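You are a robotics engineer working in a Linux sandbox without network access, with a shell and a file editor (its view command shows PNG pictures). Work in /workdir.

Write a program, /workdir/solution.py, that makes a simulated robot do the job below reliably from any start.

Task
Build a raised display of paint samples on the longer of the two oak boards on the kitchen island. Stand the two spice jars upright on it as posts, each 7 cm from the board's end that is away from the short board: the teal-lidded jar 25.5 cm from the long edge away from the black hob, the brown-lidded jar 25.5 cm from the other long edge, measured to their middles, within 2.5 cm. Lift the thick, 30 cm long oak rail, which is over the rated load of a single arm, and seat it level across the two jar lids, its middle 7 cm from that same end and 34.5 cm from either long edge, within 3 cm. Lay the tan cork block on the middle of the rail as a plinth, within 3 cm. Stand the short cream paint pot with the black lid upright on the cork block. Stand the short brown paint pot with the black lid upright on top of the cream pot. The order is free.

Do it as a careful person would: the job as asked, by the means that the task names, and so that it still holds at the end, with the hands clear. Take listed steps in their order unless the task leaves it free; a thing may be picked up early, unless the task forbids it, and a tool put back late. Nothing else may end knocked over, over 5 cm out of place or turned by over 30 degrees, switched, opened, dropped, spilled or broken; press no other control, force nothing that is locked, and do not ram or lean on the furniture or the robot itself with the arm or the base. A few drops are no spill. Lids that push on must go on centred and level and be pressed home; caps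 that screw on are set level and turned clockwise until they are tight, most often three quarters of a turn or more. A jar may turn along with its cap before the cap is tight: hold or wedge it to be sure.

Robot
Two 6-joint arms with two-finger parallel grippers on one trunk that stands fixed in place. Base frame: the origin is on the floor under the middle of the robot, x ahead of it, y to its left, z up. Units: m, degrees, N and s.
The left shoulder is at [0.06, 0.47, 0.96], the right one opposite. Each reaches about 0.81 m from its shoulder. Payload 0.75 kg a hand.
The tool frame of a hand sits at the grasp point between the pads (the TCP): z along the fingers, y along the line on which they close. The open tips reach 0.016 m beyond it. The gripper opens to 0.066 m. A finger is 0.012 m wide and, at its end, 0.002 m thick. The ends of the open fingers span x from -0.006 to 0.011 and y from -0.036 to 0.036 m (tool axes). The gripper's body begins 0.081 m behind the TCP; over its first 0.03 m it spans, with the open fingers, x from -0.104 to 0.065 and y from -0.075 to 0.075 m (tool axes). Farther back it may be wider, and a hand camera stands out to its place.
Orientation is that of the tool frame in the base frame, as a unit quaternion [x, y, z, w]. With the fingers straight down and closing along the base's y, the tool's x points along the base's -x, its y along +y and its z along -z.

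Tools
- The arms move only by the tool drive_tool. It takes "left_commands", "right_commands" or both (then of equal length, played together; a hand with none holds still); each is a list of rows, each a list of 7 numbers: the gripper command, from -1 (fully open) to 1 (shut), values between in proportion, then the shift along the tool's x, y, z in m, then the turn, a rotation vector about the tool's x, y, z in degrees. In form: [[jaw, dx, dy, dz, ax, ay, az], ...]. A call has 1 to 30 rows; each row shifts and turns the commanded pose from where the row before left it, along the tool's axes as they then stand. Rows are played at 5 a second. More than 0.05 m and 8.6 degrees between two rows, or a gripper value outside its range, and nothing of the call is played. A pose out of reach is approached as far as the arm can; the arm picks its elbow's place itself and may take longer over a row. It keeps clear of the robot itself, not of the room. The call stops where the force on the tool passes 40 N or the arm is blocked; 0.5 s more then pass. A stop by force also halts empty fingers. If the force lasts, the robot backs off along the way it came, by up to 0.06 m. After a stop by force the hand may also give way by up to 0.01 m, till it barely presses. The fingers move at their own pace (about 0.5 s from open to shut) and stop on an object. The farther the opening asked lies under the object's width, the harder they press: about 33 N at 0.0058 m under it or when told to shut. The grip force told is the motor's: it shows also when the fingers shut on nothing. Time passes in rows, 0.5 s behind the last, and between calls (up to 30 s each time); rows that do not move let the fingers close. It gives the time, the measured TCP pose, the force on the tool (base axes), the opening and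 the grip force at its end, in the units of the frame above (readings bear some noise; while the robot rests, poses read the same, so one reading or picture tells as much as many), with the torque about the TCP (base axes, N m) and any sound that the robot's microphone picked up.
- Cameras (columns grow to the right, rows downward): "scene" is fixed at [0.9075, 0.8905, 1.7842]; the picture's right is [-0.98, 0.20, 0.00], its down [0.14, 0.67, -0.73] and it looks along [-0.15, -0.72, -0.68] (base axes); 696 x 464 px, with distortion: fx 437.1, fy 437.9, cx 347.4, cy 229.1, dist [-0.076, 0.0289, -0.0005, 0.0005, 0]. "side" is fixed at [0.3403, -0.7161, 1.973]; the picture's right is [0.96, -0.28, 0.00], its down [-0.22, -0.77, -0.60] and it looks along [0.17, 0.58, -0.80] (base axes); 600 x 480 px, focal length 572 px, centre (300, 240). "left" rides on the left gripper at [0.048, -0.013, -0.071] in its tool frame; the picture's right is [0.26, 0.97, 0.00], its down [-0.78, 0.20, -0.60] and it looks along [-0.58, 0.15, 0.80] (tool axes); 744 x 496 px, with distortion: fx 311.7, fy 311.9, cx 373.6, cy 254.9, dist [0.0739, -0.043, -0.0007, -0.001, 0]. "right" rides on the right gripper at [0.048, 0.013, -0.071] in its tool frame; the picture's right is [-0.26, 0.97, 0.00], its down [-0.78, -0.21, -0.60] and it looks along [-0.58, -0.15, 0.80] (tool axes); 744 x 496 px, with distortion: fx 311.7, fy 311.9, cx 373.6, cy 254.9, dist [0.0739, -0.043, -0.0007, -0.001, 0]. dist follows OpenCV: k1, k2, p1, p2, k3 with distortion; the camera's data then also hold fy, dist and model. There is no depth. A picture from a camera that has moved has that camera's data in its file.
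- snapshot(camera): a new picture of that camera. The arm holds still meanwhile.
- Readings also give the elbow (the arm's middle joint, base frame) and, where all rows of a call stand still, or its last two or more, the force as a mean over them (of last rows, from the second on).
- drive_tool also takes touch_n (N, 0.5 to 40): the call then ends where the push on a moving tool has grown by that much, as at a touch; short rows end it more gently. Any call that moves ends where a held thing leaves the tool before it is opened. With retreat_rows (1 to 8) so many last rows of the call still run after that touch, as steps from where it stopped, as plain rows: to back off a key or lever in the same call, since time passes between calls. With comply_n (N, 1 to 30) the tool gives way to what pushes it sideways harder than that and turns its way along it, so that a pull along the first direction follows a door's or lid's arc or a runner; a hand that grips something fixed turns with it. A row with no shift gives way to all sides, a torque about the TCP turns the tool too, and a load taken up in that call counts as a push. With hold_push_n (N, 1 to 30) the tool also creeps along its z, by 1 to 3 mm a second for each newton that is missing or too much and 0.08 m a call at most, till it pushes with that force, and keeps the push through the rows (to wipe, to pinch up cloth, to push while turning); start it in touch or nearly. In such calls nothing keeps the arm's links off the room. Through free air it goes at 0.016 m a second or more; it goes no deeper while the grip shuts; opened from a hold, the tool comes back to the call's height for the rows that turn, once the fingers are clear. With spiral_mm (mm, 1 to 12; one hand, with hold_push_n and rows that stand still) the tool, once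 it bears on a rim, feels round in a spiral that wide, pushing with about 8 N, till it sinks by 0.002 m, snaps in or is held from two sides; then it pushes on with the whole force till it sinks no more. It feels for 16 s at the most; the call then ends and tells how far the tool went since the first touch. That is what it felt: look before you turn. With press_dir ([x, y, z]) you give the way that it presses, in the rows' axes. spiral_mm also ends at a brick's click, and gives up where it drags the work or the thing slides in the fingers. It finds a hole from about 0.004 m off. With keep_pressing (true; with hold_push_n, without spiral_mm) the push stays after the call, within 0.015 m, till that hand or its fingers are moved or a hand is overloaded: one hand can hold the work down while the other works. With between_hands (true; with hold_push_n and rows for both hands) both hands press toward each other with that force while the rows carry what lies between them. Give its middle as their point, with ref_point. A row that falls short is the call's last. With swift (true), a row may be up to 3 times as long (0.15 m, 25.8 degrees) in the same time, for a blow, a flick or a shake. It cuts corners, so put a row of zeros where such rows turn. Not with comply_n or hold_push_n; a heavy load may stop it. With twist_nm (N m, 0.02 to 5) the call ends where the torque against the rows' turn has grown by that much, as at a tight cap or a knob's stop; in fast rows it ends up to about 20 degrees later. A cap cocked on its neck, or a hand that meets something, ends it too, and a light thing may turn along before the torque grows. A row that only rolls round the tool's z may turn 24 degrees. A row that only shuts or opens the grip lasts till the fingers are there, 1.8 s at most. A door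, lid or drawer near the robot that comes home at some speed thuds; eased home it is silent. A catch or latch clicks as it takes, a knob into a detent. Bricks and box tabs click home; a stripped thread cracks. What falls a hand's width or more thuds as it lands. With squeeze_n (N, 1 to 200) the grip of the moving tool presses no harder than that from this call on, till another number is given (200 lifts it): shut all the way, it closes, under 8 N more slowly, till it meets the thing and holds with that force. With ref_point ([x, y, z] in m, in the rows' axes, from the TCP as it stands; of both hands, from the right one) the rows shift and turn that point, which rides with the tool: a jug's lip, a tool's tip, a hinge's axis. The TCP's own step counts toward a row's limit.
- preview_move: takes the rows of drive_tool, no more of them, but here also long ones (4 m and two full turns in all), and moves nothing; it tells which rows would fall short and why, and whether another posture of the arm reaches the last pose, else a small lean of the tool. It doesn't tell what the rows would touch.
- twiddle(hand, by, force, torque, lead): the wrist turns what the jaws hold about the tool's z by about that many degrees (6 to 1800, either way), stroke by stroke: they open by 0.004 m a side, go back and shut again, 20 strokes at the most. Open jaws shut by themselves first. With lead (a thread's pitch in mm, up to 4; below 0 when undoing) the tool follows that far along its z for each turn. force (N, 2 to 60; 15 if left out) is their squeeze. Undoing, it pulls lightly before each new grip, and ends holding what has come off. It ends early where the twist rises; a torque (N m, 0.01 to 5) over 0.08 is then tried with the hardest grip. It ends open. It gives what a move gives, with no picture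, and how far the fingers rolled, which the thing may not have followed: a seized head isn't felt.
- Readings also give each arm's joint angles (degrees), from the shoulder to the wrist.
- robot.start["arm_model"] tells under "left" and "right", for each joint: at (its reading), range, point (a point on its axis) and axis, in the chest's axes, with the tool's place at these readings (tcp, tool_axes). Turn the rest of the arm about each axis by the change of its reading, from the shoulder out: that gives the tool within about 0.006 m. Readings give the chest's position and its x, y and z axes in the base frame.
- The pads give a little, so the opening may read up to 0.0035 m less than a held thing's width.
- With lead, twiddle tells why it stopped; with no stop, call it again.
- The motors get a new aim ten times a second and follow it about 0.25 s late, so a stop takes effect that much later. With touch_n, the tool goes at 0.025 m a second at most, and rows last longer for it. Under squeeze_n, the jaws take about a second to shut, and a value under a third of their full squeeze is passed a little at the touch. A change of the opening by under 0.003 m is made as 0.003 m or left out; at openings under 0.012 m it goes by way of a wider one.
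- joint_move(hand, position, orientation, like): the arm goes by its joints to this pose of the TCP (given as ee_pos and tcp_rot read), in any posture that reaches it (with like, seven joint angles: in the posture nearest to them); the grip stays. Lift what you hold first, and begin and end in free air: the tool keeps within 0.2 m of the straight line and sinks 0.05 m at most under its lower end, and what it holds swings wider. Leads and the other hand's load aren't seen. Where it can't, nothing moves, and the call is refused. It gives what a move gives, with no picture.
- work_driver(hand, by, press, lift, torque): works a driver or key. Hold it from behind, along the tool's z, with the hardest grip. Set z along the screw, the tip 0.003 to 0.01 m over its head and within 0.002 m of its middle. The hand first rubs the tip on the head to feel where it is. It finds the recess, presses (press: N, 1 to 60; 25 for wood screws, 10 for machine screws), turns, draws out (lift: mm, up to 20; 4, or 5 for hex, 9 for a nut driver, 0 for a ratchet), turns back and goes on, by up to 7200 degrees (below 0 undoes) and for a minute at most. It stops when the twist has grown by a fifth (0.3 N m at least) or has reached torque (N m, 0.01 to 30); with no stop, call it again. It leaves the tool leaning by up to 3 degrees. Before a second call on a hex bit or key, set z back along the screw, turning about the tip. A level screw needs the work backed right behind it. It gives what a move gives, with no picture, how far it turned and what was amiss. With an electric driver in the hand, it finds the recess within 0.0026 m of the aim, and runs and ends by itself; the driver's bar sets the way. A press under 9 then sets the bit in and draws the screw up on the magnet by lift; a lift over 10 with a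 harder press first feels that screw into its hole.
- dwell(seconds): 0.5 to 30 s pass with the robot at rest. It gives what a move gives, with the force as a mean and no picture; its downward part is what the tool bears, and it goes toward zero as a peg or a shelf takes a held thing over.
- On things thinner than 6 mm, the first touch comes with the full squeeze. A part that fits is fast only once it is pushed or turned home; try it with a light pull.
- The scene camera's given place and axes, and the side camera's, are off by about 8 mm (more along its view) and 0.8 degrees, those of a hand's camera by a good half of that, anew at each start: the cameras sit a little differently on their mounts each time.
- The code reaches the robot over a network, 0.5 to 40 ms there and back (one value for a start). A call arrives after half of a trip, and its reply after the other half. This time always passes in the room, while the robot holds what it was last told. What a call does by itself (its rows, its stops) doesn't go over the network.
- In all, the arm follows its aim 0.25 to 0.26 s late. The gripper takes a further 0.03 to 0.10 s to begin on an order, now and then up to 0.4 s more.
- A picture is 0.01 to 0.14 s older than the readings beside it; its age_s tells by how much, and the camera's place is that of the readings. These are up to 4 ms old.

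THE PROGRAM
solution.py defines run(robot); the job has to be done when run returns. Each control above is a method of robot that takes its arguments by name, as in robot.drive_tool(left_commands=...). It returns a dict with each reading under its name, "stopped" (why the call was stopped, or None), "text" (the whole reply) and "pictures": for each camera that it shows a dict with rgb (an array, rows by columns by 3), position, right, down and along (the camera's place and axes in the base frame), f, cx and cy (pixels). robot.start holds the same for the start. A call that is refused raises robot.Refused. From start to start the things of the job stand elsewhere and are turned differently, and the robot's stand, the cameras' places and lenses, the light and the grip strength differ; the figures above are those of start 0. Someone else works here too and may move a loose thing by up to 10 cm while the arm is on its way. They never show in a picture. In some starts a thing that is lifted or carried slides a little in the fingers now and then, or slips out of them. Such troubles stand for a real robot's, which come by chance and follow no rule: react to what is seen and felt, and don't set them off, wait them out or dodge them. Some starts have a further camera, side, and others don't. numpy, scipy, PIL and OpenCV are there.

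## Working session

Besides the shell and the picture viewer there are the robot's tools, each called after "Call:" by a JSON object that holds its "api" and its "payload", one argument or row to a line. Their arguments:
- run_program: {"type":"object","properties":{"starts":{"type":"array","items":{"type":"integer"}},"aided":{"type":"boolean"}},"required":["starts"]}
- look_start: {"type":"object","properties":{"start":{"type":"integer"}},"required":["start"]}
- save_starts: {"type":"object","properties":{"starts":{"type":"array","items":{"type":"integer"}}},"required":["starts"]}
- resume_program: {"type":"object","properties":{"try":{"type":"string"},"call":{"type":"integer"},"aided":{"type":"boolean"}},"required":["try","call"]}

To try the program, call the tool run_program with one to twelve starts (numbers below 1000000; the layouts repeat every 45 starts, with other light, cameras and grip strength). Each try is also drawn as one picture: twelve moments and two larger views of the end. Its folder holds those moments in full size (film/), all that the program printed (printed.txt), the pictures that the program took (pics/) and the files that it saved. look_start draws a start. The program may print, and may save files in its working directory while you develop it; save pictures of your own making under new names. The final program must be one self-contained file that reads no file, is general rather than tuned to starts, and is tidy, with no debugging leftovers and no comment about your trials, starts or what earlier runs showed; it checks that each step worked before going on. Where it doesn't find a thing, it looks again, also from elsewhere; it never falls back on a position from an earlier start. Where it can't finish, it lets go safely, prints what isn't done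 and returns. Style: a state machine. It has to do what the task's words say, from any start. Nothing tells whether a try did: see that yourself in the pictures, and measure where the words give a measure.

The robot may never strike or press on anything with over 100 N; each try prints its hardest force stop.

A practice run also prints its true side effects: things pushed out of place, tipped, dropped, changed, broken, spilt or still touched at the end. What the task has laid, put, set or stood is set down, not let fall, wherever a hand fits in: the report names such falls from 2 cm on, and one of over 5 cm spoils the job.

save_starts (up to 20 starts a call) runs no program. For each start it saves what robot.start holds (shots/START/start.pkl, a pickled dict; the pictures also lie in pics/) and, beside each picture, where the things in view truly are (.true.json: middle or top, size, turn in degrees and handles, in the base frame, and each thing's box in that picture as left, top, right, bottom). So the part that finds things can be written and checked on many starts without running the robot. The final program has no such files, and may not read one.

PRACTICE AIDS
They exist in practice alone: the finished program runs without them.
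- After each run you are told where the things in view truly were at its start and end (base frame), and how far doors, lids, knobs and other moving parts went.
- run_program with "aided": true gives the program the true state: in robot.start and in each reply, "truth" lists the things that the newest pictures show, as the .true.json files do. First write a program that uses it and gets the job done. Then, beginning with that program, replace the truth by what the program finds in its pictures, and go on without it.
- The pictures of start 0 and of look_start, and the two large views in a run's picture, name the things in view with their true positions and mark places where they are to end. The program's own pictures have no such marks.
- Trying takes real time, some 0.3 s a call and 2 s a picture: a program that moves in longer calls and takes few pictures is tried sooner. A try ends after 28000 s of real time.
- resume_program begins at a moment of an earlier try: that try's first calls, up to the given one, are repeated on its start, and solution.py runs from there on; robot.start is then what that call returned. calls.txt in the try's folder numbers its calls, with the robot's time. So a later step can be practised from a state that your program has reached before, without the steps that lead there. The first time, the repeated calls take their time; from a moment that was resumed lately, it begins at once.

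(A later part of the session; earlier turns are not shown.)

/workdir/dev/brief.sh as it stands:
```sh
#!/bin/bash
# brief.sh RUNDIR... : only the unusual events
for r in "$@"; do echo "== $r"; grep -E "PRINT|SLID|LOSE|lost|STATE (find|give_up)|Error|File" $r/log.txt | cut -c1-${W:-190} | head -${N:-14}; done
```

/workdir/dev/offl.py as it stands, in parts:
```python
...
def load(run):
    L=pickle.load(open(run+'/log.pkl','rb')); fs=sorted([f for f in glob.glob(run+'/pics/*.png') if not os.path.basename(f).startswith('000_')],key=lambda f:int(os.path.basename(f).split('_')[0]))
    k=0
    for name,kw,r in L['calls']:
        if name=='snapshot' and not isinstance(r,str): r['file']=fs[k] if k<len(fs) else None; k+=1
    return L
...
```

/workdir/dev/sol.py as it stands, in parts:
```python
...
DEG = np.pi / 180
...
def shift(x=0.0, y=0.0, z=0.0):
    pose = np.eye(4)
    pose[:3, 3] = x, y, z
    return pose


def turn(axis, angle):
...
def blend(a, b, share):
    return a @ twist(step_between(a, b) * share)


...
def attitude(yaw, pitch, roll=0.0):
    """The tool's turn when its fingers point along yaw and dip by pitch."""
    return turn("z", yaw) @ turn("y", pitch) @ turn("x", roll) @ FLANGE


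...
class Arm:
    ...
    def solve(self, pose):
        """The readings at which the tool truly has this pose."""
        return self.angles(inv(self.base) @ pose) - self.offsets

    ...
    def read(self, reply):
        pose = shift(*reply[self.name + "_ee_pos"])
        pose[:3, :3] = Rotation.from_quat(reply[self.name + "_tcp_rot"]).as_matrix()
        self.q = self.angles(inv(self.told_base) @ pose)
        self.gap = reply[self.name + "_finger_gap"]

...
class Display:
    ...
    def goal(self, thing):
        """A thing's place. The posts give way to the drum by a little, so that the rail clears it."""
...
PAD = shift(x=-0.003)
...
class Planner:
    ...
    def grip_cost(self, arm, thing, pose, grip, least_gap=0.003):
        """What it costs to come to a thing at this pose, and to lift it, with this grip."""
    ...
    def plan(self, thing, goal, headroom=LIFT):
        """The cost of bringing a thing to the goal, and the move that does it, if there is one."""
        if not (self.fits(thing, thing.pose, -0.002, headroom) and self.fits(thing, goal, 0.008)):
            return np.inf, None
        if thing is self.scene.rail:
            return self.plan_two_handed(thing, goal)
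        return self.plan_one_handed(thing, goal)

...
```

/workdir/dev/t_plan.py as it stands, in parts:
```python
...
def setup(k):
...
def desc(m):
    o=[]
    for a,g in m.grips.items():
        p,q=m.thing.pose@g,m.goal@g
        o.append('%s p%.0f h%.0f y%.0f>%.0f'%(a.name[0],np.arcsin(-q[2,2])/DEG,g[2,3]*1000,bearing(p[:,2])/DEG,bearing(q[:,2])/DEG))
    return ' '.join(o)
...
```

Call:
{"api": "run_program", "payload": {
  "starts": [21,24,25,26,27,28,29,30,31,32,33,34],
  "aided": true
}}

```text
start 21: the program ran to its end; ended at 485 s after 297 calls; force stops 1, the hardest at 40 N; side effects: none; picture: runs/015_start21/film.png
truly, at the start (base frame, m): spice jar middle [0.44, 0.25, 0.954], turned -180.0 degrees; long oak board top [0.934, 0.05, 0.904], turned -180.0 degrees; spice jar middle [0.44, -0.17, 0.954], turned -180.0 degrees; oak plinth rail middle [0.62, 0.04, 1.034], turned -90.0 degrees; cork sanding block middle [0.45, 0.34, 0.918], turned -180.0 degrees; cream touch-up paint pot middle [0.69, 0.294, 0.928], turned 135.0 degrees; brown touch-up paint pot middle [0.46, -0.26, 0.928], turned -180.0 degrees; lid middle [0.44, 0.25, 0.998], turned 180.0 degrees; lid middle [0.44, -0.17, 0.998], turned 180.0 degrees
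truly, at the end (base frame, m): spice jar middle [0.462, 0.127, 0.954], turned 170.0 degrees; long oak board top [0.934, 0.05, 0.904], turned -180.0 degrees; spice jar middle [0.46, -0.055, 0.954], turned -157.0 degrees; oak plinth rail middle [0.461, 0.038, 1.027], turned -90.0 degrees; cork sanding block middle [0.463, 0.038, 1.061], turned 91.0 degrees; cream touch-up paint pot middle [0.464, 0.04, 1.099], turned 106.0 degrees; brown touch-up paint pot middle [0.464, 0.038, 1.147], turned -140.0 degrees; lid middle [0.462, 0.127, 0.998], turned 170.0 degrees; lid middle [0.46, -0.055, 0.998], turned -157.0 degrees
truly, parts that move: right island door turns from 0 (shut) to 100 (open) degrees: 0 at the start, 0 to 0 on the way, 0 at the end
Trouble in carry: stopped in row 4 (right hand): the force on the tool passed its limit at 40 N (the readings are from after the stop); the commanded pose is now the measured one
The display is built.

start 24: the program ran to its end; ended at 496 s after 302 calls; force stops 0; side effects: none; picture: runs/015_start24/film.png
truly, at the start (base frame, m): spice jar middle [0.44, 0.25, 0.954], turned -180.0 degrees; long oak board top [0.934, 0.05, 0.904], turned -180.0 degrees; spice jar middle [0.44, -0.17, 0.954], turned -180.0 degrees; oak plinth rail middle [0.62, 0.04, 1.034], turned -90.0 degrees; cork sanding block middle [0.45, 0.34, 0.918], turned -180.0 degrees; cream touch-up paint pot middle [0.637, 0.324, 0.928], turned -135.0 degrees; brown touch-up paint pot middle [0.46, -0.26, 0.928], turned -180.0 degrees; lid middle [0.44, 0.25, 0.998], turned 180.0 degrees; lid middle [0.44, -0.17, 0.998], turned 180.0 degrees; white cable drum middle [0.62, 0.04, 0.959], turned 180.0 degrees
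truly, at the end (base frame, m): spice jar middle [0.465, 0.127, 0.954], turned 170.0 degrees; long oak board top [0.934, 0.05, 0.904], turned -180.0 degrees; spice jar middle [0.46, -0.052, 0.954], turned -159.0 degrees; oak plinth rail middle [0.464, 0.038, 1.027], turned -90.0 degrees; cork sanding block middle [0.464, 0.036, 1.061], turned 89.0 degrees; cream touch-up paint pot middle [0.465, 0.038, 1.099], turned -168.0 degrees; brown touch-up paint pot middle [0.465, 0.04, 1.147], turned -142.0 degrees; lid middle [0.465, 0.127, 0.998], turned 170.0 degrees; lid middle [0.46, -0.052, 0.998], turned -159.0 degrees
truly, parts that move: right island door turns from 0 (shut) to 100 (open) degrees: 0 at the start, 0 to 0 on the way, 0 at the end
The display is built.

start 25: the program ran to its end; ended at 468 s after 291 calls; force stops 0; side effects: none; picture: runs/015_start25/film.png
truly, at the start (base frame, m): spice jar middle [0.39, 0.25, 0.954], turned -180.0 degrees; long oak board top [0.884, 0.05, 0.904], turned -180.0 degrees; spice jar middle [0.39, -0.17, 0.954], turned -180.0 degrees; oak plinth rail middle [0.57, 0.04, 1.034], turned -90.0 degrees; cork sanding block middle [0.4, 0.34, 0.918], turned -180.0 degrees; cream touch-up paint pot middle [0.587, 0.207, 0.928], turned -44.0 degrees; brown touch-up paint pot middle [0.41, -0.26, 0.928], turned -180.0 degrees; lid middle [0.39, 0.25, 0.998], turned 180.0 degrees; lid middle [0.39, -0.17, 0.998], turned 180.0 degrees; white cable drum middle [0.57, 0.04, 0.959], turned 180.0 degrees
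truly, at the end (base frame, m): spice jar middle [0.413, 0.128, 0.954], turned 170.0 degrees; long oak board top [0.884, 0.05, 0.904], turned -180.0 degrees; spice jar middle [0.411, -0.054, 0.954], turned 178.0 degrees; oak plinth rail middle [0.413, 0.038, 1.027], turned -91.0 degrees; cork sanding block middle [0.414, 0.035, 1.061], turned 90.0 degrees; cream touch-up paint pot middle [0.416, 0.037, 1.099], turned -38.0 degrees; brown touch-up paint pot middle [0.416, 0.035, 1.147], turned -126.0 degrees; lid middle [0.413, 0.128, 0.998], turned 170.0 degrees; lid middle [0.411, -0.054, 0.998], turned 178.0 degrees
truly, parts that move: right island door turns from 0 (shut) to 100 (open) degrees: 0 at the start, 0 to 0 on the way, 0 at the end
The display is built.

start 26: the program ran to its end; ended at 477 s after 299 calls; force stops 0; side effects: none; picture: runs/015_start26/film.png
truly, at the start (base frame, m): spice jar middle [0.44, 0.3, 0.954], turned -180.0 degrees; long oak board top [0.934, 0.1, 0.904], turned -180.0 degrees; spice jar middle [0.44, -0.12, 0.954], turned -180.0 degrees; oak plinth rail middle [0.62, 0.09, 1.034], turned -90.0 degrees; cork sanding block middle [0.45, 0.39, 0.918], turned -180.0 degrees; cream touch-up paint pot middle [0.51, 0.294, 0.928], turned -28.0 degrees; brown touch-up paint pot middle [0.46, -0.21, 0.928], turned -180.0 degrees; lid middle [0.44, 0.3, 0.998], turned 180.0 degrees; lid middle [0.44, -0.12, 0.998], turned 180.0 degrees; white cable drum middle [0.62, 0.09, 0.959], turned 180.0 degrees
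truly, at the end (base frame, m): spice jar middle [0.462, 0.178, 0.954], turned 168.0 degrees; long oak board top [0.934, 0.1, 0.904], turned -180.0 degrees; spice jar middle [0.462, -0.001, 0.954], turned 172.0 degrees; oak plinth rail middle [0.463, 0.09, 1.027], turned -89.0 degrees; cork sanding block middle [0.464, 0.086, 1.061], turned 91.0 degrees; cream touch-up paint pot middle [0.463, 0.088, 1.099], turned -19.0 degrees; brown touch-up paint pot middle [0.462, 0.089, 1.147], turned -174.0 degrees; lid middle [0.462, 0.178, 0.998], turned 168.0 degrees
The display is built.

start 27: the program ran to its end; ended at 483 s after 303 calls; force stops 0; side effects: none; picture: runs/015_start27/film.png
truly, at the start (base frame, m): spice jar middle [0.39, 0.25, 0.954], turned 180.0 degrees; long oak board top [0.884, 0.05, 0.904], turned 180.0 degrees; spice jar middle [0.39, -0.17, 0.954], turned 180.0 degrees; oak plinth rail middle [0.57, 0.04, 1.034], turned -90.0 degrees; cork sanding block middle [0.4, 0.34, 0.918], turned 180.0 degrees; cream touch-up paint pot middle [0.51, 0.228, 0.928], turned -29.0 degrees; brown touch-up paint pot middle [0.41, -0.26, 0.928], turned 180.0 degrees; lid middle [0.39, 0.25, 0.998], turned 180.0 degrees; lid middle [0.39, -0.17, 0.998], turned 180.0 degrees; white cable drum middle [0.57, 0.04, 0.959], turned -180.0 degrees
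truly, at the end (base frame, m): spice jar middle [0.414, 0.129, 0.954], turned 170.0 degrees; long oak board top [0.884, 0.05, 0.904], turned -180.0 degrees; spice jar middle [0.41, -0.055, 0.954], turned -156.0 degrees; oak plinth rail middle [0.412, 0.039, 1.027], turned -90.0 degrees; cork sanding block middle [0.414, 0.036, 1.061], turned 90.0 degrees; cream touch-up paint pot middle [0.416, 0.036, 1.099], turned -21.0 degrees; brown touch-up paint pot middle [0.417, 0.034, 1.147], turned -172.0 degrees; lid middle [0.414, 0.129, 0.998], turned 170.0 degrees; lid middle [0.41, -0.055, 0.998], turned -156.0 degrees
The display is built.

start 28: the program ran to its end; ended at 510 s after 313 calls; force stops 0; side effects: none; picture: runs/015_start28/film.png
truly, at the start (base frame, m): spice jar middle [0.39, 0.25, 0.954], turned 180.0 degrees; long oak board top [0.884, 0.05, 0.904], turned 180.0 degrees; spice jar middle [0.39, -0.17, 0.954], turned 180.0 degrees; oak plinth rail middle [0.57, 0.04, 1.034], turned -90.0 degrees; cork sanding block middle [0.4, 0.34, 0.918], turned 180.0 degrees; cream touch-up paint pot middle [0.592, 0.252, 0.928], turned 137.0 degrees; brown touch-up paint pot middle [0.41, -0.26, 0.928], turned 180.0 degrees; lid middle [0.39, 0.25, 0.998], turned 180.0 degrees; lid middle [0.39, -0.17, 0.998], turned 180.0 degrees; white cable drum middle [0.57, 0.04, 0.959], turned 180.0 degrees
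truly, at the end (base frame, m): spice jar middle [0.414, 0.129, 0.954], turned 170.0 degrees; long oak board top [0.884, 0.05, 0.904], turned -180.0 degrees; spice jar middle [0.413, -0.05, 0.954], turned 173.0 degrees; oak plinth rail middle [0.414, 0.041, 1.027], turned -90.0 degrees; cork sanding block middle [0.415, 0.039, 1.061], turned 90.0 degrees; cream touch-up paint pot middle [0.416, 0.039, 1.099], turned 124.0 degrees; brown touch-up paint pot middle [0.416, 0.039, 1.147], turned -171.0 degrees; lid middle [0.414, 0.129, 0.998], turned 170.0 degrees; lid middle [0.413, -0.05, 0.998], turned 173.0 degrees
truly, parts that move: right island door turns from 0 (shut) to 100 (open) degrees: 0 at the start, 0 to 0 on the way, 0 at the end
The display is built.

start 29: the program ran to its end; ended at 465 s after 288 calls; force stops 0; side effects: none; picture: runs/015_start29/film.png
truly, at the start (base frame, m): spice jar middle [0.39, 0.25, 0.954], turned 180.0 degrees; long oak board top [0.884, 0.05, 0.904], turned -180.0 degrees; spice jar middle [0.39, -0.17, 0.954], turned 180.0 degrees; oak plinth rail middle [0.57, 0.04, 1.034], turned -90.0 degrees; cork sanding block middle [0.4, 0.34, 0.918], turned -180.0 degrees; cream touch-up paint pot middle [0.587, 0.276, 0.928], turned 133.0 degrees; brown touch-up paint pot middle [0.41, -0.26, 0.928], turned -180.0 degrees; lid middle [0.39, 0.25, 0.998], turned 180.0 degrees; lid middle [0.39, -0.17, 0.998], turned 180.0 degrees; white cable drum middle [0.57, 0.04, 0.959], turned 180.0 degrees
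truly, at the end (base frame, m): spice jar middle [0.413, 0.126, 0.954], turned 169.0 degrees; long oak board top [0.884, 0.05, 0.904], turned -180.0 degrees; spice jar middle [0.414, -0.053, 0.954], turned 173.0 degrees; oak plinth rail middle [0.414, 0.038, 1.027], turned -89.0 degrees; cork sanding block middle [0.415, 0.035, 1.061], turned 89.0 degrees; cream touch-up paint pot middle [0.414, 0.036, 1.099], turned 117.0 degrees; brown touch-up paint pot middle [0.415, 0.035, 1.147], turned -126.0 degrees; lid middle [0.413, 0.126, 0.998], turned 169.0 degrees; lid middle [0.414, -0.053, 0.998], turned 173.0 degrees
truly, parts that move: right island door turns from 0 (shut) to 100 (open) degrees: 0 at the start, 0 to 0 on the way, 0 at the end
The display is built.

start 30: the program ran to its end; ended at 481 s after 301 calls; force stops 0; side effects: none; picture: runs/015_start30/film.png
truly, at the start (base frame, m): spice jar middle [0.44, 0.25, 0.954], turned -180.0 degrees; long oak board top [0.934, 0.05, 0.904], turned -180.0 degrees; spice jar middle [0.44, -0.17, 0.954], turned -180.0 degrees; oak plinth rail middle [0.62, 0.04, 1.034], turned -90.0 degrees; cork sanding block middle [0.45, 0.34, 0.918], turned -180.0 degrees; cream touch-up paint pot middle [0.558, 0.255, 0.928], turned 112.0 degrees; brown touch-up paint pot middle [0.46, -0.26, 0.928], turned -180.0 degrees; lid middle [0.44, 0.25, 0.998], turned 180.0 degrees; lid middle [0.44, -0.17, 0.998], turned 180.0 degrees; white cable drum middle [0.62, 0.04, 0.959], turned -180.0 degrees
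truly, at the end (base frame, m): spice jar middle [0.461, 0.126, 0.954], turned 169.0 degrees; long oak board top [0.934, 0.05, 0.904], turned -180.0 degrees; spice jar middle [0.463, -0.053, 0.954], turned -157.0 degrees; oak plinth rail middle [0.463, 0.038, 1.027], turned -88.0 degrees; cork sanding block middle [0.465, 0.035, 1.061], turned 88.0 degrees; cream touch-up paint pot middle [0.465, 0.036, 1.099], turned 115.0 degrees; brown touch-up paint pot middle [0.466, 0.034, 1.147], turned -141.0 degrees; lid middle [0.461, 0.126, 0.998], turned 169.0 degrees; lid middle [0.463, -0.053, 0.998], turned -157.0 degrees
The display is built.

start 31: the program ran to its end; ended at 488 s after 307 calls; force stops 1, the hardest at 40 N; side effects: none; picture: runs/015_start31/film.png
truly, at the start (base frame, m): spice jar middle [0.44, 0.3, 0.954], turned -180.0 degrees; long oak board top [0.934, 0.1, 0.904], turned -180.0 degrees; spice jar middle [0.44, -0.12, 0.954], turned -180.0 degrees; oak plinth rail middle [0.62, 0.09, 1.034], turned -90.0 degrees; cork sanding block middle [0.45, 0.39, 0.918], turned -180.0 degrees; cream touch-up paint pot middle [0.541, 0.222, 0.928], turned -87.0 degrees; brown touch-up paint pot middle [0.46, -0.21, 0.928], turned -180.0 degrees; lid middle [0.44, 0.3, 0.998], turned 180.0 degrees; lid middle [0.44, -0.12, 0.998], turned 180.0 degrees; white cable drum middle [0.62, 0.09, 0.959], turned 180.0 degrees
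truly, at the end (base frame, m): spice jar middle [0.461, 0.178, 0.954], turned 167.0 degrees; long oak board top [0.934, 0.1, 0.904], turned -180.0 degrees; spice jar middle [0.464, -0.003, 0.954], turned 171.0 degrees; oak plinth rail middle [0.461, 0.09, 1.027], turned -88.0 degrees; cork sanding block middle [0.462, 0.089, 1.061], turned 89.0 degrees; cream touch-up paint pot middle [0.462, 0.09, 1.099], turned -44.0 degrees; brown touch-up paint pot middle [0.463, 0.09, 1.147], turned -174.0 degrees; lid middle [0.461, 0.178, 0.998], turned 167.0 degrees
Trouble in carry: stopped in row 4 (right hand): the force on the tool passed its limit at 40 N (the readings are from after the stop); the commanded pose is now the measured one
The display is built.

start 32: the program ran to its end; ended at 509 s after 326 calls; force stops 0; side effects: none; picture: runs/015_start32/film.png
truly, at the start (base frame, m): spice jar middle [0.44, 0.2, 0.954], turned 180.0 degrees; long oak board top [0.934, 0.0, 0.904], turned 180.0 degrees; spice jar middle [0.44, -0.22, 0.954], turned 180.0 degrees; oak plinth rail middle [0.62, -0.01, 1.034], turned -90.0 degrees; cork sanding block middle [0.45, 0.29, 0.918], turned 180.0 degrees; cream touch-up paint pot middle [0.543, 0.204, 0.928], turned -61.0 degrees; brown touch-up paint pot middle [0.46, -0.31, 0.928], turned 180.0 degrees; lid middle [0.44, -0.22, 0.998], turned 180.0 degrees; lid middle [0.44, 0.2, 0.998], turned 180.0 degrees
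truly, at the end (base frame, m): spice jar middle [0.462, 0.079, 0.954], turned 174.0 degrees; long oak board top [0.934, 0.0, 0.904], turned 180.0 degrees; spice jar middle [0.461, -0.101, 0.954], turned -171.0 degrees; oak plinth rail middle [0.461, -0.01, 1.027], turned -90.0 degrees; cork sanding block middle [0.466, -0.011, 1.061], turned 89.0 degrees; cream touch-up paint pot middle [0.465, -0.011, 1.099], turned -52.0 degrees; brown touch-up paint pot middle [0.466, -0.012, 1.147], turned -126.0 degrees; lid middle [0.461, -0.101, 0.998], turned -171.0 degrees; lid middle [0.462, 0.079, 0.998], turned 174.0 degrees
The display is built.

start 33: the program ran to its end; ended at 479 s after 289 calls; force stops 0; side effects: none; picture: runs/015_start33/film.png
truly, at the start (base frame, m): spice jar middle [0.39, 0.3, 0.954], turned 180.0 degrees; long oak board top [0.884, 0.1, 0.904], turned 180.0 degrees; spice jar middle [0.39, -0.12, 0.954], turned 180.0 degrees; oak plinth rail middle [0.57, 0.09, 1.034], turned -90.0 degrees; cork sanding block middle [0.4, 0.39, 0.918], turned 180.0 degrees; cream touch-up paint pot middle [0.501, 0.261, 0.928], turned -79.0 degrees; brown touch-up paint pot middle [0.41, -0.21, 0.928], turned 180.0 degrees; lid middle [0.39, 0.3, 0.998], turned 180.0 degrees; lid middle [0.39, -0.12, 0.998], turned 180.0 degrees; white cable drum middle [0.57, 0.09, 0.959], turned -180.0 degrees
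truly, at the end (base frame, m): spice jar middle [0.413, 0.177, 0.954], turned 167.0 degrees; long oak board top [0.884, 0.1, 0.904], turned -180.0 degrees; spice jar middle [0.412, -0.002, 0.954], turned 168.0 degrees; oak plinth rail middle [0.411, 0.089, 1.027], turned -90.0 degrees; cork sanding block middle [0.413, 0.089, 1.061], turned 89.0 degrees; cream touch-up paint pot middle [0.41, 0.09, 1.099], turned -41.0 degrees; brown touch-up paint pot middle [0.412, 0.089, 1.147], turned -174.0 degrees; lid middle [0.413, 0.177, 0.998], turned 167.0 degrees
The display is built.

start 34: the program ran to its end; ended at 492 s after 304 calls; force stops 0; side effects: none; picture: runs/015_start34/film.png
truly, at the start (base frame, m): spice jar middle [0.39, 0.25, 0.954], turned 180.0 degrees; long oak board top [0.884, 0.05, 0.904], turned 180.0 degrees; spice jar middle [0.39, -0.17, 0.954], turned 180.0 degrees; oak plinth rail middle [0.57, 0.04, 1.034], turned -90.0 degrees; cork sanding block middle [0.4, 0.34, 0.918], turned 180.0 degrees; cream touch-up paint pot middle [0.478, 0.177, 0.928], turned 170.0 degrees; brown touch-up paint pot middle [0.41, -0.26, 0.928], turned 180.0 degrees; lid middle [0.39, 0.25, 0.998], turned 180.0 degrees; lid middle [0.39, -0.17, 0.998], turned 180.0 degrees; white cable drum middle [0.57, 0.04, 0.959], turned 180.0 degrees
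truly, at the end (base frame, m): spice jar middle [0.412, 0.129, 0.954], turned -157.0 degrees; long oak board top [0.884, 0.05, 0.904], turned -180.0 degrees; spice jar middle [0.411, -0.052, 0.954], turned 173.0 degrees; oak plinth rail middle [0.411, 0.041, 1.027], turned -89.0 degrees; cork sanding block middle [0.412, 0.039, 1.061], turned 90.0 degrees; cream touch-up paint pot middle [0.411, 0.042, 1.099], turned -110.0 degrees; brown touch-up paint pot middle [0.409, 0.04, 1.147], turned 175.0 degrees; lid middle [0.412, 0.129, 0.998], turned -157.0 degrees; lid middle [0.411, -0.052, 0.998], turned 173.0 degrees
The display is built.
```

```bash
cd /workdir; N=8 W=170 bash dev/brief.sh runs/015_*; for s in 21 31; do grep -n -B7 -A12 "PRINT Trouble" runs/015_start$s/log.txt | cut -c1-200; done
```

```text
== runs/015_start21
[150 224s] PRINT Trouble in carry: stopped in row 4 (right hand): the force on the tool passed its limit at 40 N (the readings are from after the stop); the commanded pos
[297 485s] PRINT The display is built.
== runs/015_start24
[302 496s] PRINT The display is built.
== runs/015_start25
[291 468s] PRINT The display is built.
== runs/015_start26
[299 477s] PRINT The display is built.
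== runs/015_start27
[303 484s] PRINT The display is built.
== runs/015_start28
[173 257s]   LOSE cork block [ 49.  300.7   0. ] yaw 0 tilt 0.0 err [-67.3  46.3  -0. ] truetilt 0 (94, 0.9)
[173 257s]   confirm True cork block lost (94, 0.9)
[173 257s] STATE find
[313 510s] PRINT The display is built.
== runs/015_start29
[288 465s] PRINT The display is built.
== runs/015_start30
[301 481s] PRINT The display is built.
== runs/015_start31
[154 225s] PRINT Trouble in carry: stopped in row 4 (right hand): the force on the tool passed its limit at 40 N (the readings are from after the stop); the commanded pos
[307 488s] PRINT The display is built.
== runs/015_start32
[326 509s] PRINT The display is built.
== runs/015_start33
[289 479s] PRINT The display is built.
== runs/015_start34
[304 492s] PRINT The display is built.
83-[141 217s]     grip [0.0407, 0.042]
84-[144 218s] STATE lift
85-[145 220s]     glide [ 0.7  0.1 -0.2] [ 0.9 -0.3  1.7]
86-[146 222s]     glide [ 1.3  0.  -1.3] [ 1.1 -0.5  2.1]
87-[149 223s]   hold ok rail [223.8   2.6 132.2] yaw 90 tilt 0.2 err [0.5 0.2 1.2] truetilt 1 [76.0, 0.79] gap [0.0407, 0.0418] dgrip [ 0.3  0.6 -2. ] [-0.3  0.9  0.1]
88-[149 223s] STATE lift
89-[149 223s] STATE carry
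90:[150 224s] PRINT Trouble in carry: stopped in row 4 (right hand): the force on the tool passed its limit at 40 N (the readings are from after the stop); the commanded pose is now the measured one
91-[150 224s] STATE recover
92-[151 225s] STATE lift
93-[151 225s] STATE carry
94-[154 232s]     glide [-1.  -0.   0.9] [-0.6  0.2  2. ]
95-[157 233s]   hold ok rail [ 61.4   0.1 125.4] yaw 89 tilt 0.4 err [1.2 0.7 1.4] truetilt 1 [77.0, 0.68] gap [0.0407, 0.0414] dgrip [ 0.6  0.9 -1.8] [ 0.9 -0.8  0.2]
96-[157 233s] STATE set_down
97-[158 235s]     glide [-1.1 -0.3 -1.1] [-1.5 -0.  -1.7]
98-[159 236s]     settle [-0.5  0.  -1.7] [-0.3  0.5 -2.2]
99-[162 237s]   hold ok rail [ 61.9   1.2 111.6] yaw 90 tilt 0.5 err [0.8 0.8 1.6] truetilt 1 [76.0, 0.65] gap [0.0407, 0.0411] dgrip [-0.4 -0.5 -0.4] [ 0.1  0.1 -0.7]
100-[163 240s]     glide [-0.8  0.1  4. ] [1.2 0.2 3. ]
101-[164 242s]     glide [-0.4  0.4  7.9] [1.6 0.7 5.1]
102-[165 242s] STATE withdraw
83-[145 217s]     grip [0.0406, 0.0422]
84-[148 218s] STATE lift
85-[149 220s]     glide [-0.7  4.   1.6] [-0.1  3.7  2.4]
86-[150 222s]     glide [-0.2  2.6 -3.6] [ 1.7  2.2 -1.7]
87-[153 223s]   hold ok rail [224.    4.7 129.2] yaw 89 tilt 0.6 err [ 3.  -1.7  1.2] truetilt 1 [116.0, 0.7] gap [0.0406, 0.0418] dgrip [ 1.2  2.6 -2.1] [ 0.4 -3.2  0. ]
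88-[153 223s] STATE lift
89-[153 223s] STATE carry
90:[154 225s] PRINT Trouble in carry: stopped in row 4 (right hand): the force on the tool passed its limit at 40 N (the readings are from after the stop); the commanded pose is now the measured one
91-[154 225s] STATE recover
92-[155 226s] STATE lift
93-[158 228s]     glide [ 0.4 -0.1 -1.4] [ 0.3  0.  -0.6]
94-[159 230s]     glide [ 1.8  0.1 -0.8] [1.1 0.4 0.1]
95-[162 231s]   hold ok rail [219.8   5.1 133. ] yaw 89 tilt 2.5 err [ 2.4 -1.3  1.9] truetilt 3 [113.0, 0.73] gap [0.0406, 0.0415] dgrip [-0.2 -0.3 -1.2] [-0.1 -0.1 -0.1]
96-[162 231s] STATE lift
97-[162 231s] STATE carry
98-[163 237s]     glide [-1.1  0.5  0.6] [-0.3  0.4  1.5]
99-[166 238s]   hold ok rail [ 64.2   2.1 125. ] yaw 91 tilt 0.1 err [ 1.9 -0.3  2. ] truetilt 1 [116.0, 0.68] gap [0.0406, 0.0413] dgrip [ 0.3 -0.4 -1.5] [ 0.2  0.4 -0.3]
100-[166 238s] STATE set_down
101-[167 240s]     glide [-0.5  0.3 -0.5] [-0.   0.3  0.1]
102-[167 240s]     settle [-0.5  0.3 -0.5] [-0.   0.3  0.1]
```

```bash
cd /workdir; cat > dev/t_force.py <<'E'
import pickle,sys,re,numpy as np
for r in sys.argv[1:]:
    L=pickle.load(open(r+'/log.pkl','rb')); lines=open(r+'/log.txt').read().split('\n')
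    i=[k for k,l in enumerate(lines) if 'MOVE rail' in l][0]
    n=[int(re.match(r'\[(\d+)',l)[1]) for l in lines[i:] if 'STATE carry' in l][0]
    print(r,lines[i][:150])
    for k in range(n-6,n+5):
        c=L['calls'][k]
        if c[0]!='snapshot' and isinstance(c[2],dict):
            d=c[2]; print('  ',k,c[0][:6],'L',d['left_wrist_force'],'R',d['right_wrist_force'],d['right_joint angles'], 'STOP' if d['stopped'] else '')
E
python3 dev/t_force.py runs/015_start21 runs/015_start31 runs/015_start26 runs/015_start25; python3 - <<'E'
import pickle
L=pickle.load(open('/workdir/runs/015_start21/log.pkl','rb'))
c=L['calls'][149]; import numpy as np
np.set_printoptions(precision=4,suppress=True,linewidth=200)
print(np.array(c[1]['right_commands'])[:6]); print(np.array(c[1]['left_commands'])[:6]); print(c[2]['text'][:900])
E
```

```text
runs/015_start21 [123 191s]   MOVE rail [ 62.5   0.8 103. ] left p5 y-85>-86 right p10 y85>84
   144 drive_ L [-10.0, 2.3, -8.7] R [-26.0, -9.8, -6.9] [17.1, 52.3, 0.0, 42.0, 84.8, 66.1, 1.2] 
   145 drive_ L [12.0, -0.9, -11.0] R [-7.4, -2.5, -12.0] [17.0, 52.1, 0.0, 39.1, 83.5, 66.6, 4.6] 
   146 dwell L [11.4, 0.5, -10.0] R [-5.3, -2.0, -11.3] [17.0, 52.1, 0.0, 39.0, 83.5, 66.6, 4.6] 
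   149 drive_ L [-20.1, 4.2, -3.6] R [-31.3, -9.1, -6.9] [17.2, 51.2, 0.0, 41.9, 84.6, 66.3, 3.0] STOP
   150 dwell L [-24.1, 4.4, -3.6] R [-31.2, -8.7, -5.6] [17.1, 51.3, 0.0, 41.8, 84.5, 66.3, 3.0] 
   151 joint_ L [-8.4, 1.9, -6.2] R [-27.5, -7.2, -5.4] [17.1, 51.3, 0.0, 41.8, 84.5, 66.4, 3.0] 
   152 joint_ L [1.6, -0.5, -4.9] R [-9.5, -2.8, -6.8] [17.1, 51.3, 0.0, 41.4, 84.2, 66.4, 3.7] 
   153 drive_ L [17.6, -3.0, -9.5] R [18.5, 6.8, -6.7] [23.6, 19.2, 0.0, 99.0, 99.5, 59.5, -25.3] 
runs/015_start31 [125 190s]   MOVE rail [ 65.1   2.  103. ] left p5 y-85>-84 right p10 y74>76
   148 drive_ L [-7.9, -0.6, -10.8] R [-17.0, -9.2, -6.9] [25.9, 49.3, 0.0, 47.8, 82.2, 47.7, -1.2] 
   149 drive_ L [-1.9, 2.5, -12.6] R [-0.4, 0.9, -11.5] [25.7, 49.3, 0.0, 45.5, 80.2, 48.3, 2.2] 
   150 dwell L [-0.8, 0.4, -12.7] R [1.0, 1.8, -12.1] [25.7, 49.3, 0.0, 45.4, 80.2, 48.3, 2.2] 
   153 drive_ L [-27.7, 1.2, -4.2] R [-28.1, -12.8, -5.3] [25.9, 48.4, 0.0, 48.4, 81.6, 48.1, 1.2] STOP
   154 dwell L [-26.3, 1.2, -3.5] R [-26.0, -11.9, -4.9] [25.9, 48.5, 0.0, 48.4, 81.6, 48.1, 1.2] 
   155 joint_ L [-11.6, 0.7, -6.7] R [-16.8, -7.5, -2.2] [25.9, 48.5, 0.0, 48.3, 81.6, 48.1, 1.2] 
   156 joint_ L [-10.3, 0.6, -5.3] R [-18.6, -8.6, -9.2] [25.9, 48.5, 0.0, 48.1, 81.3, 48.1, 1.9] 
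   157 drive_ L [-5.1, -0.4, -11.7] R [9.2, 4.5, -9.5] [25.9, 48.5, 0.0, 47.8, 81.0, 48.1, 2.4] 
runs/015_start26 [123 186s]   MOVE rail [ 63.6   0.8 103. ] left p5 y-75>-75 right p10 y75>75
   148 drive_ L [-5.0, 0.2, -10.2] R [-3.0, -0.8, -12.9] [22.0, 50.6, 0.0, 45.3, 86.5, 55.0, -1.3] 
   149 drive_ L [0.5, -0.5, -12.8] R [-2.5, -2.4, -11.5] [22.0, 50.5, 0.0, 41.7, 84.4, 55.7, 2.7] 
   150 dwell L [1.3, -0.9, -11.8] R [7.5, 2.2, -9.1] [22.0, 50.5, 0.0, 41.7, 84.3, 55.7, 2.7] 
   153 drive_ L [17.0, 0.7, -9.5] R [17.9, 6.8, -7.3] [30.5, 20.9, 0.0, 96.5, 107.7, 48.5, -30.6] 
   154 dwell L [15.9, -0.1, -10.4] R [17.3, 8.1, -7.1] [30.6, 20.8, 0.0, 96.6, 107.7, 48.4, -30.6] 
   157 drive_ L [1.6, 0.3, 2.3] R [-11.0, -4.3, 0.8] [30.1, 22.9, 0.0, 96.6, 109.1, 50.4, -32.9] 
runs/015_start25 [123 186s]   MOVE rail [ 61.7   0.6 103. ] left p5 y-85>-85 right p10 y85>85
   144 drive_ L [-4.8, 2.2, -10.8] R [-10.5, -4.5, -8.0] [19.0, 40.6, 0.0, 64.1, 87.8, 64.4, -7.3] 
   145 drive_ L [-0.4, 1.1, -13.8] R [1.0, 0.7, -13.0] [18.9, 39.9, 0.0, 62.5, 86.9, 64.6, -4.6] 
   146 dwell L [0.7, 0.9, -13.2] R [1.1, -0.1, -10.7] [18.9, 39.9, 0.0, 62.4, 86.8, 64.6, -4.6] 
   149 drive_ L [17.5, -1.7, -9.1] R [18.5, 6.7, -7.8] [27.1, 12.2, 0.0, 109.1, 101.3, 57.7, -27.0] 
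   150 dwell L [16.3, -1.9, -9.3] R [17.4, 8.2, -7.5] [27.1, 12.2, 0.0, 109.2, 101.3, 57.6, -27.0] 
   153 drive_ L [-2.7, 2.8, 1.2] R [2.9, -0.1, 2.7] [27.0, 13.6, 0.0, 110.0, 102.7, 58.5, -29.7] 
[[ 1.      0.0001 -0.004  -0.0003 -0.1687 -0.4157  0.955 ]
 [ 1.      0.0028 -0.0004 -0.0004 -0.0333 -0.295   0.0474]
 [ 1.      0.0039 -0.0008 -0.0005  0.0342 -0.0642  0.031 ]
 [ 1.      0.0043 -0.0007 -0.0005  0.022  -0.052   0.0321]
 [ 1.      0.0046 -0.0008 -0.0006  0.0289 -0.0581  0.0333]
 [ 1.      0.0049 -0.0009 -0.0006  0.0262 -0.0555  0.0346]]
[[ 1.      0.0031  0.0076 -0.0003  0.3709  0.0968 -0.9147]
 [ 1.      0.0034 -0.0004 -0.0003  0.2011 -0.1284 -0.081 ]
 [ 1.      0.004   0.0004 -0.0004 -0.0112  0.013  -0.0115]
 [ 1.      0.0046  0.0004 -0.0004 -0.0021  0.0473 -0.0129]
 [ 1.      0.0048  0.0005 -0.0004 -0.0038  0.0458 -0.0137]
 [ 1.      0.0052  0.0005 -0.0004 -0.0022  0.0487 -0.0147]]
t: 224.2
left_ee_pos: [0.6183, 0.1726, 1.0447]
left_tcp_rot: [-0.043, 0.74, -0.671, 0.028]
left_wrist_force: [-20.1, 4.2, -3.6]
left_wrist_torque: [-0.8, -0.05, -0.04]
left_finger_gap: 0.0407
left_grip_force: 33.0
left_joint angles: [10.5, 45.2, 0.0, 57.3, 87.8, 73.1, -10.4]
left_elbow: [0.311, 0.424, 1.1292]
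right_ee_pos: [0.6272, -0.1043, 1.0633]
right_tcp_rot: [0.066, 0.742, 0.667, 0.016]
right_wrist_force: [-31.3, -9.1, -6.9]
right_wrist_torque: [0.8, -0.14, -0.31]
right_finger_gap: 0.0416
right_grip_force: 32.1
right_joint angles: [17.2, 51.2, 0.0, 41.9, 84.6, 66.3, 3.0]
right_elbow: [0.3191, -0.3901, 1.1021]
left joints allow a turn about the tool's z of: [160.0, -180.0]
right joints allow a turn about the tool's z of: [170.0, -170.0]
chest position: [0.0001, -0.0, 0.9599]
chest axes: [[1.0, 0.0, -0.0001], [0.0, 1.0, 0.0], [0.0001, 0.0, 1.0]]
stops so far: 1, the hardest at 40 N
st
```

```bash
cd /workdir/dev; cat t_plan.py; cat > t_rail.py <<'E'
import sys
sys.argv=sys.argv[:1]
exec(open('t_plan.py').read().split('\nfor ')[0])
E
sed -n 1,12p t_moved.py
```

```text
from cache import *
import json
def setup(k):
    st=pickle.load(open('/workdir/shots/%d/start.pkl'%k,'rb')); tr={}
    for f in glob.glob('/workdir/shots/%d/pics/*.true.json'%k):
        j=json.load(open(f)); j=j if isinstance(j,list) else j.get('things') or list(j.values())[0]
        for t in j: tr[t['name'],round(t.get('centre',[0,0])[1],2)]=t
    tr=list(tr.values()); b=np.array([t for t in tr if t['name']=='long oak board'][0]['top'])-[.539,.01,0]
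    T=truth_poses(tr); arms=[Arm(h,st) for h in ('left','right')]; S=Scene(); F=shift(-.0037,.0024)
    for a in arms: a.base=F@shift(*-b)@a.base; a.q=HOME
    for t,n in zip(S.things,SHORT): t.pose=F@T[n]
    return arms,S,Planner(arms,Display(S)),b
def desc(m):
    o=[]
    for a,g in m.grips.items():
        p,q=m.thing.pose@g,m.goal@g
        o.append('%s p%.0f h%.0f y%.0f>%.0f'%(a.name[0],np.arcsin(-q[2,2])/DEG,g[2,3]*1000,bearing(p[:,2])/DEG,bearing(q[:,2])/DEG))
    return ' '.join(o)
def simulate(arms,S,P,out):
    for i in range(12):
        if not P.display.unfinished(): break
        m=P.next_move(); c=sum(P.grip_cost(a,m.thing,p,g) for a,g in m.grips.items() for p in (m.thing.pose,m.goal)); d=desc(m); n=[]
        for a in arms:
            if a not in m.grips and a.q is not HOME: P.route(a,HOME); a.q=HOME
        for a,p in m.tools(m.thing.pose,STANDOFF).items(): n.append(len(P.route(a,a.solve(p))))
        if len(m.grips)==1:
            a.q=a.solve(m.tools(shift(z=LIFT)@m.thing.pose)[a]); n.append(len(P.route(a,a.solve(m.tools(shift(z=LIFT)@m.goal)[a]),m)))
        m.thing.pose=m.goal
        for a,p in m.tools(m.goal,STANDOFF).items(): a.q=a.solve(p)
        out.append('%s%s %.1f %s %s|'%(m.thing.name[:4],' PARK' if m.thing in P.display.unfinished() else '',c,d,''.join(map(str,n))))
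if __name__=='__main__':
  for k in map(int,sys.argv[1:]):
    arms,S,P,b=setup(k); t0=time.process_time(); out=[]; cp=S.cream_pot.foot[:2]
    try: simulate(arms,S,P,out)
    except Trouble as e: out.append('TROUBLE %s'%e)
    print(k,b[:2],cp,'%.0fs'%(time.process_time()-t0),*out,flush=True)
from t_plan import *
rng=np.random.default_rng(int(sys.argv[1])); topple=len(sys.argv)>3; bad=0
for n in range(int(sys.argv[2])):
    k=int(rng.integers(45)); arms,S,P,b=setup(k); D=P.display; order=list(D.tolerances); i=int(rng.choice([0,1,4,4,5,5]) if topple else rng.integers(6)); t=order[i]
    if S.cream_pot.foot[0]<.13 and S.cream_pot.foot[1]<.18: S.cream_pot.pose=shift(.2,.23)
    for o in order[:i]: o.pose=D.goal(o)@turn('z',np.pi/2*(o is S.cork))
    p=t.pose
    while True:
        a=rng.uniform(0,7); d=rng.uniform(.04,.1); t.pose=shift(d*np.cos(a),d*np.sin(a))@p@turn('z',rng.normal()*.1)
        if topple: t.pose=t.tipped(t.foot,rng.uniform(0,7),np.pi/2 if i<4 or rng.random()<.8 else np.pi)
        rim=place(t.pose,t.rim)
        if t is S.rail and d<.07: break
```

```bash
cd /workdir/dev; cat > t_rail.py <<'E'
from t_plan import *
for k in map(int,sys.argv[1:]):
    arms,S,P,b=setup(k); D=P.display
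    for o in (S.teal_jar,S.brown_jar): o.pose=D.goal(o)
    t=S.rail; goal=D.goal(t); along=turn("z",-np.sign(t.pose[1,0])*90*DEG); m=P.plan(t,goal)[1]
    print(k,b[:2],desc(m),[(a.solve(t.pose@g)/DEG).round().tolist() for a,g in m.grips.items()])
    if len(sys.argv)>5: continue
    for a in arms[1:]:
      for yaw in range(35,96,10):
        best=min(((sum(P.grip_cost(a,t,p,g) for p in (t.pose,shift(z=.015)@blend(t.pose,goal,.5),goal))/2+(tilt/10)**2,tilt,g) for tilt in (0,5,10,15,20) for roll in (90,-90) for g in [along@shift(0,a.side*(.15-.014),.02)@turn('x',a.side*tilt*DEG)@attitude(-a.side*yaw*DEG,0,roll*DEG)@PAD]),key=first)
        print('   ',a.name,yaw,'%.2f'%best[0],best[1],(a.solve(t.pose@best[2])/DEG).round(),(a.solve(goal@best[2])/DEG).round())
E
python3 t_rail.py 21 31 3 25
```

```text
21 [0.4  0.04] l p5 h20 y-85>-85 r p10 h20 y75>75 [[10.0, 48.0, 55.0, 88.0, 74.0, -13.0], [20.0, 44.0, 59.0, 87.0, 54.0, -12.0]]
    right 35 inf 0 [ 33.  33.  87. 176.  29. -86.] [  47.   15.  119. -163.   45. -102.]
    right 45 inf 0 [ 29.  34.  85. 148.  32. -63.] [ 41.  14. 120. 174.  44. -86.]
    right 55 1.19 5 [ 25.  35.  79. 120.  35. -41.] [ 36.  14. 117. 150.  41. -70.]
    right 65 1.44 5 [ 22.  38.  73. 106.  45. 152.] [ 32.  15. 114. 131.  46. 124.]
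    right 75 1.56 10 [ 20.  44.  59.  87.  54. -12.] [ 27.  18. 106. 108.  50. -39.]
    right 85 1.80 10 [18. 53. 42. 81. 66. -2.] [ 24.  22.  99.  97.  60. -31.]
    right 95 inf 0 [17. 72. 11. 89. 78.  7.] [ 22.  30.  92. 100.  75. -34.]
31 [0.4  0.09] l p5 h20 y-85>-85 r p10 h20 y75>75 [[5.0, 46.0, 58.0, 88.0, 79.0, -14.0], [25.0, 49.0, 50.0, 85.0, 50.0, -6.0]]
    right 35 inf 0 [  38.   38.   77. -174.   25.  -96.] [  52.   20.  110. -155.   43. -109.]
    right 45 inf 0 [ 34.  38.  76. 154.  27. -67.] [  47.   19.  112. -177.   41.  -92.]
    right 55 1.20 5 [ 30.  39.  71. 121.  29. -39.] [ 42.  18. 110. 157.  36. -75.]
    right 65 1.48 5 [ 27.  43.  65. 105.  39. 155.] [ 38.  20. 107. 136.  41. 122.]
    right 75 1.64 10 [25. 49. 50. 85. 50. -6.] [ 33.  21. 100. 110.  44. -38.]
    right 85 3.30 5 [22. 60. 30. 85. 63.  1.] [ 30.  27.  94. 105.  58. -35.]
    right 95 inf 0 [21. 72. 11. 88. 74.  7.] [ 28.  34.  86. 102.  70. -32.]
3 [0.4  0.09] l p5 h20 y-85>-85 r p10 h20 y75>75 [[5.0, 46.0, 58.0, 88.0, 79.0, -14.0], [25.0, 49.0, 50.0, 85.0, 50.0, -6.0]]
    right 35 inf 0 [  38.   38.   77. -174.   25.  -96.] [  52.   20.  110. -155.   43. -109.]
    right 45 inf 0 [ 34.  38.  76. 154.  27. -67.] [  47.   19.  112. -177.   41.  -92.]
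    right 55 1.20 5 [ 30.  39.  71. 121.  29. -39.] [ 42.  18. 110. 157.  36. -75.]
    right 65 1.48 5 [ 27.  43.  65. 105.  39. 155.] [ 38.  20. 107. 136.  41. 122.]
    right 75 1.64 10 [25. 49. 50. 85. 50. -6.] [ 33.  21. 100. 110.  44. -38.]
    right 85 3.30 5 [22. 60. 30. 85. 63.  1.] [ 30.  27.  94. 105.  58. -35.]
    right 95 inf 0 [21. 72. 11. 88. 74.  7.] [ 28.  34.  86. 102.  70. -32.]
25 [0.34 0.04] l p5 h20 y-85>-85 r p10 h20 y85>85 [[11.0, 37.0, 76.0, 91.0, 73.0, -22.0], [20.0, 40.0, 66.0, 87.0, 64.0, -14.0]]
    right 35 4.63 20 [  37.   23.   95. -167.   17. -118.] [  54.    5.  123. -140.   33. -138.]
    right 45 inf 0 [ 32.  27.  97. 157.  36. -71.] [  47.    9.  128. -177.   47.  -92.]
    right 55 1.22 5 [ 28.  27.  93. 130.  37. -51.] [ 41.   8. 126. 159.  42. -78.]
    right 65 1.44 5 [ 25.  30.  88. 114.  45. 142.] [ 36.   9. 124. 138.  46. 117.]
    right 75 1.56 10 [ 22.  34.  77.  94.  52. -22.] [ 31.  11. 117. 114.  48. -45.]
    right 85 1.47 10 [ 20.  40.  66.  87.  64. -14.] [ 28.  15. 110. 101.  58. -36.]
    right 95 1.54 10 [19. 48. 51. 82. 75. -6.] [ 25.  20. 103.  92.  68. -30.]
```

```bash
cd /workdir; grep -h "MOVE rail" runs/01[2-5]_*/log.txt | sed 's/.*\] left/left/' | awk '{print $1,$2,substr($3,1,3),$4,$5,substr($6,1,2)}' | sort | uniq -c; cat > dev/t_fmax.py <<'E'
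import pickle,sys,re,numpy as np
rows=[]
for r in sys.argv[1:]:
    try: L=pickle.load(open(r+'/log.pkl','rb'))
    except Exception: continue
    ev=[(int(re.match(r'\[(\d+)',l)[1]),l) for l in open(r+'/log.txt') if l.startswith('[') and ('STATE' in l or 'MOVE' in l)]
    for k,c in enumerate(L['calls']):
        if c[0]!='snapshot' and isinstance(c[2],dict):
            for h in ('left','right'):
                st=[l.split()[-1] for n,l in ev if n<=k and 'STATE' in l][-1]; mv=([l.split('MOVE')[1][:10] for n,l in ev if n<=k and 'MOVE' in l] or [''])[-1]
                rows.append((round(float(np.linalg.norm(c[2][h+'_wrist_force'])),1),r[5:],h,mv,st,c[2][h+'_joint angles'][3]))
seen=set()
for x in sorted(rows,reverse=True):
    if x[1:4] not in seen and len(seen)<22: seen.add(x[1:4]); print(*x)
E
python3 dev/t_fmax.py runs/01[3-5]_*
```

```text
      1 left p10 y-8 right p10 y7
      8 left p10 y-8 right p10 y8
      1 left p5 y-7 right p10 y7
      1 left p5 y-7 right p10 y8
      1 left p5 y-7 right p10 y9
      4 left p5 y-8 right p10 y7
     23 left p5 y-8 right p10 y8
      1 left p5 y-8 right p5 y6
      1 left p5 y-9 right p10 y8
35.0 013_start8 right  brown pot set_down 44.0
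34.9 015_start31 left  cream pot carry 37.4
34.8 015_start31 right  brown pot set_down 45.3
33.3 015_start21 right  rail [ 62 carry 41.9
33.0 015_start26 right  brown pot set_down 49.1
32.9 015_start32 left  cork bloc carry 55.0
32.8 014_start22 right  brown pot inspect 45.0
32.7 015_start21 right  brown pot inspect 32.9
32.6 013_start3 right  brown pot set_down 45.6
32.0 015_start32 left  brown pot inspect 43.0
32.0 013_start14 right  brown pot inspect 47.4
31.8 015_start31 left  cork bloc carry 40.1
31.3 015_start33 right  brown pot inspect 45.5
31.3 015_start31 right  rail [ 65 carry 48.4
31.3 014_start21 right  rail [ 62 find 42.0
31.2 013_start6 right  calibrate 44.8
30.9 015_start31 left  rail [ 65 grasp 48.5
30.9 015_start29 right  brown pot inspect 46.5
30.9 015_start25 right  calibrate 45.2
30.9 014_start9 right  calibrate 43.9
30.9 013_start3 left  cream pot carry 24.2
30.4 015_start27 right  brown pot inspect 45.7
```

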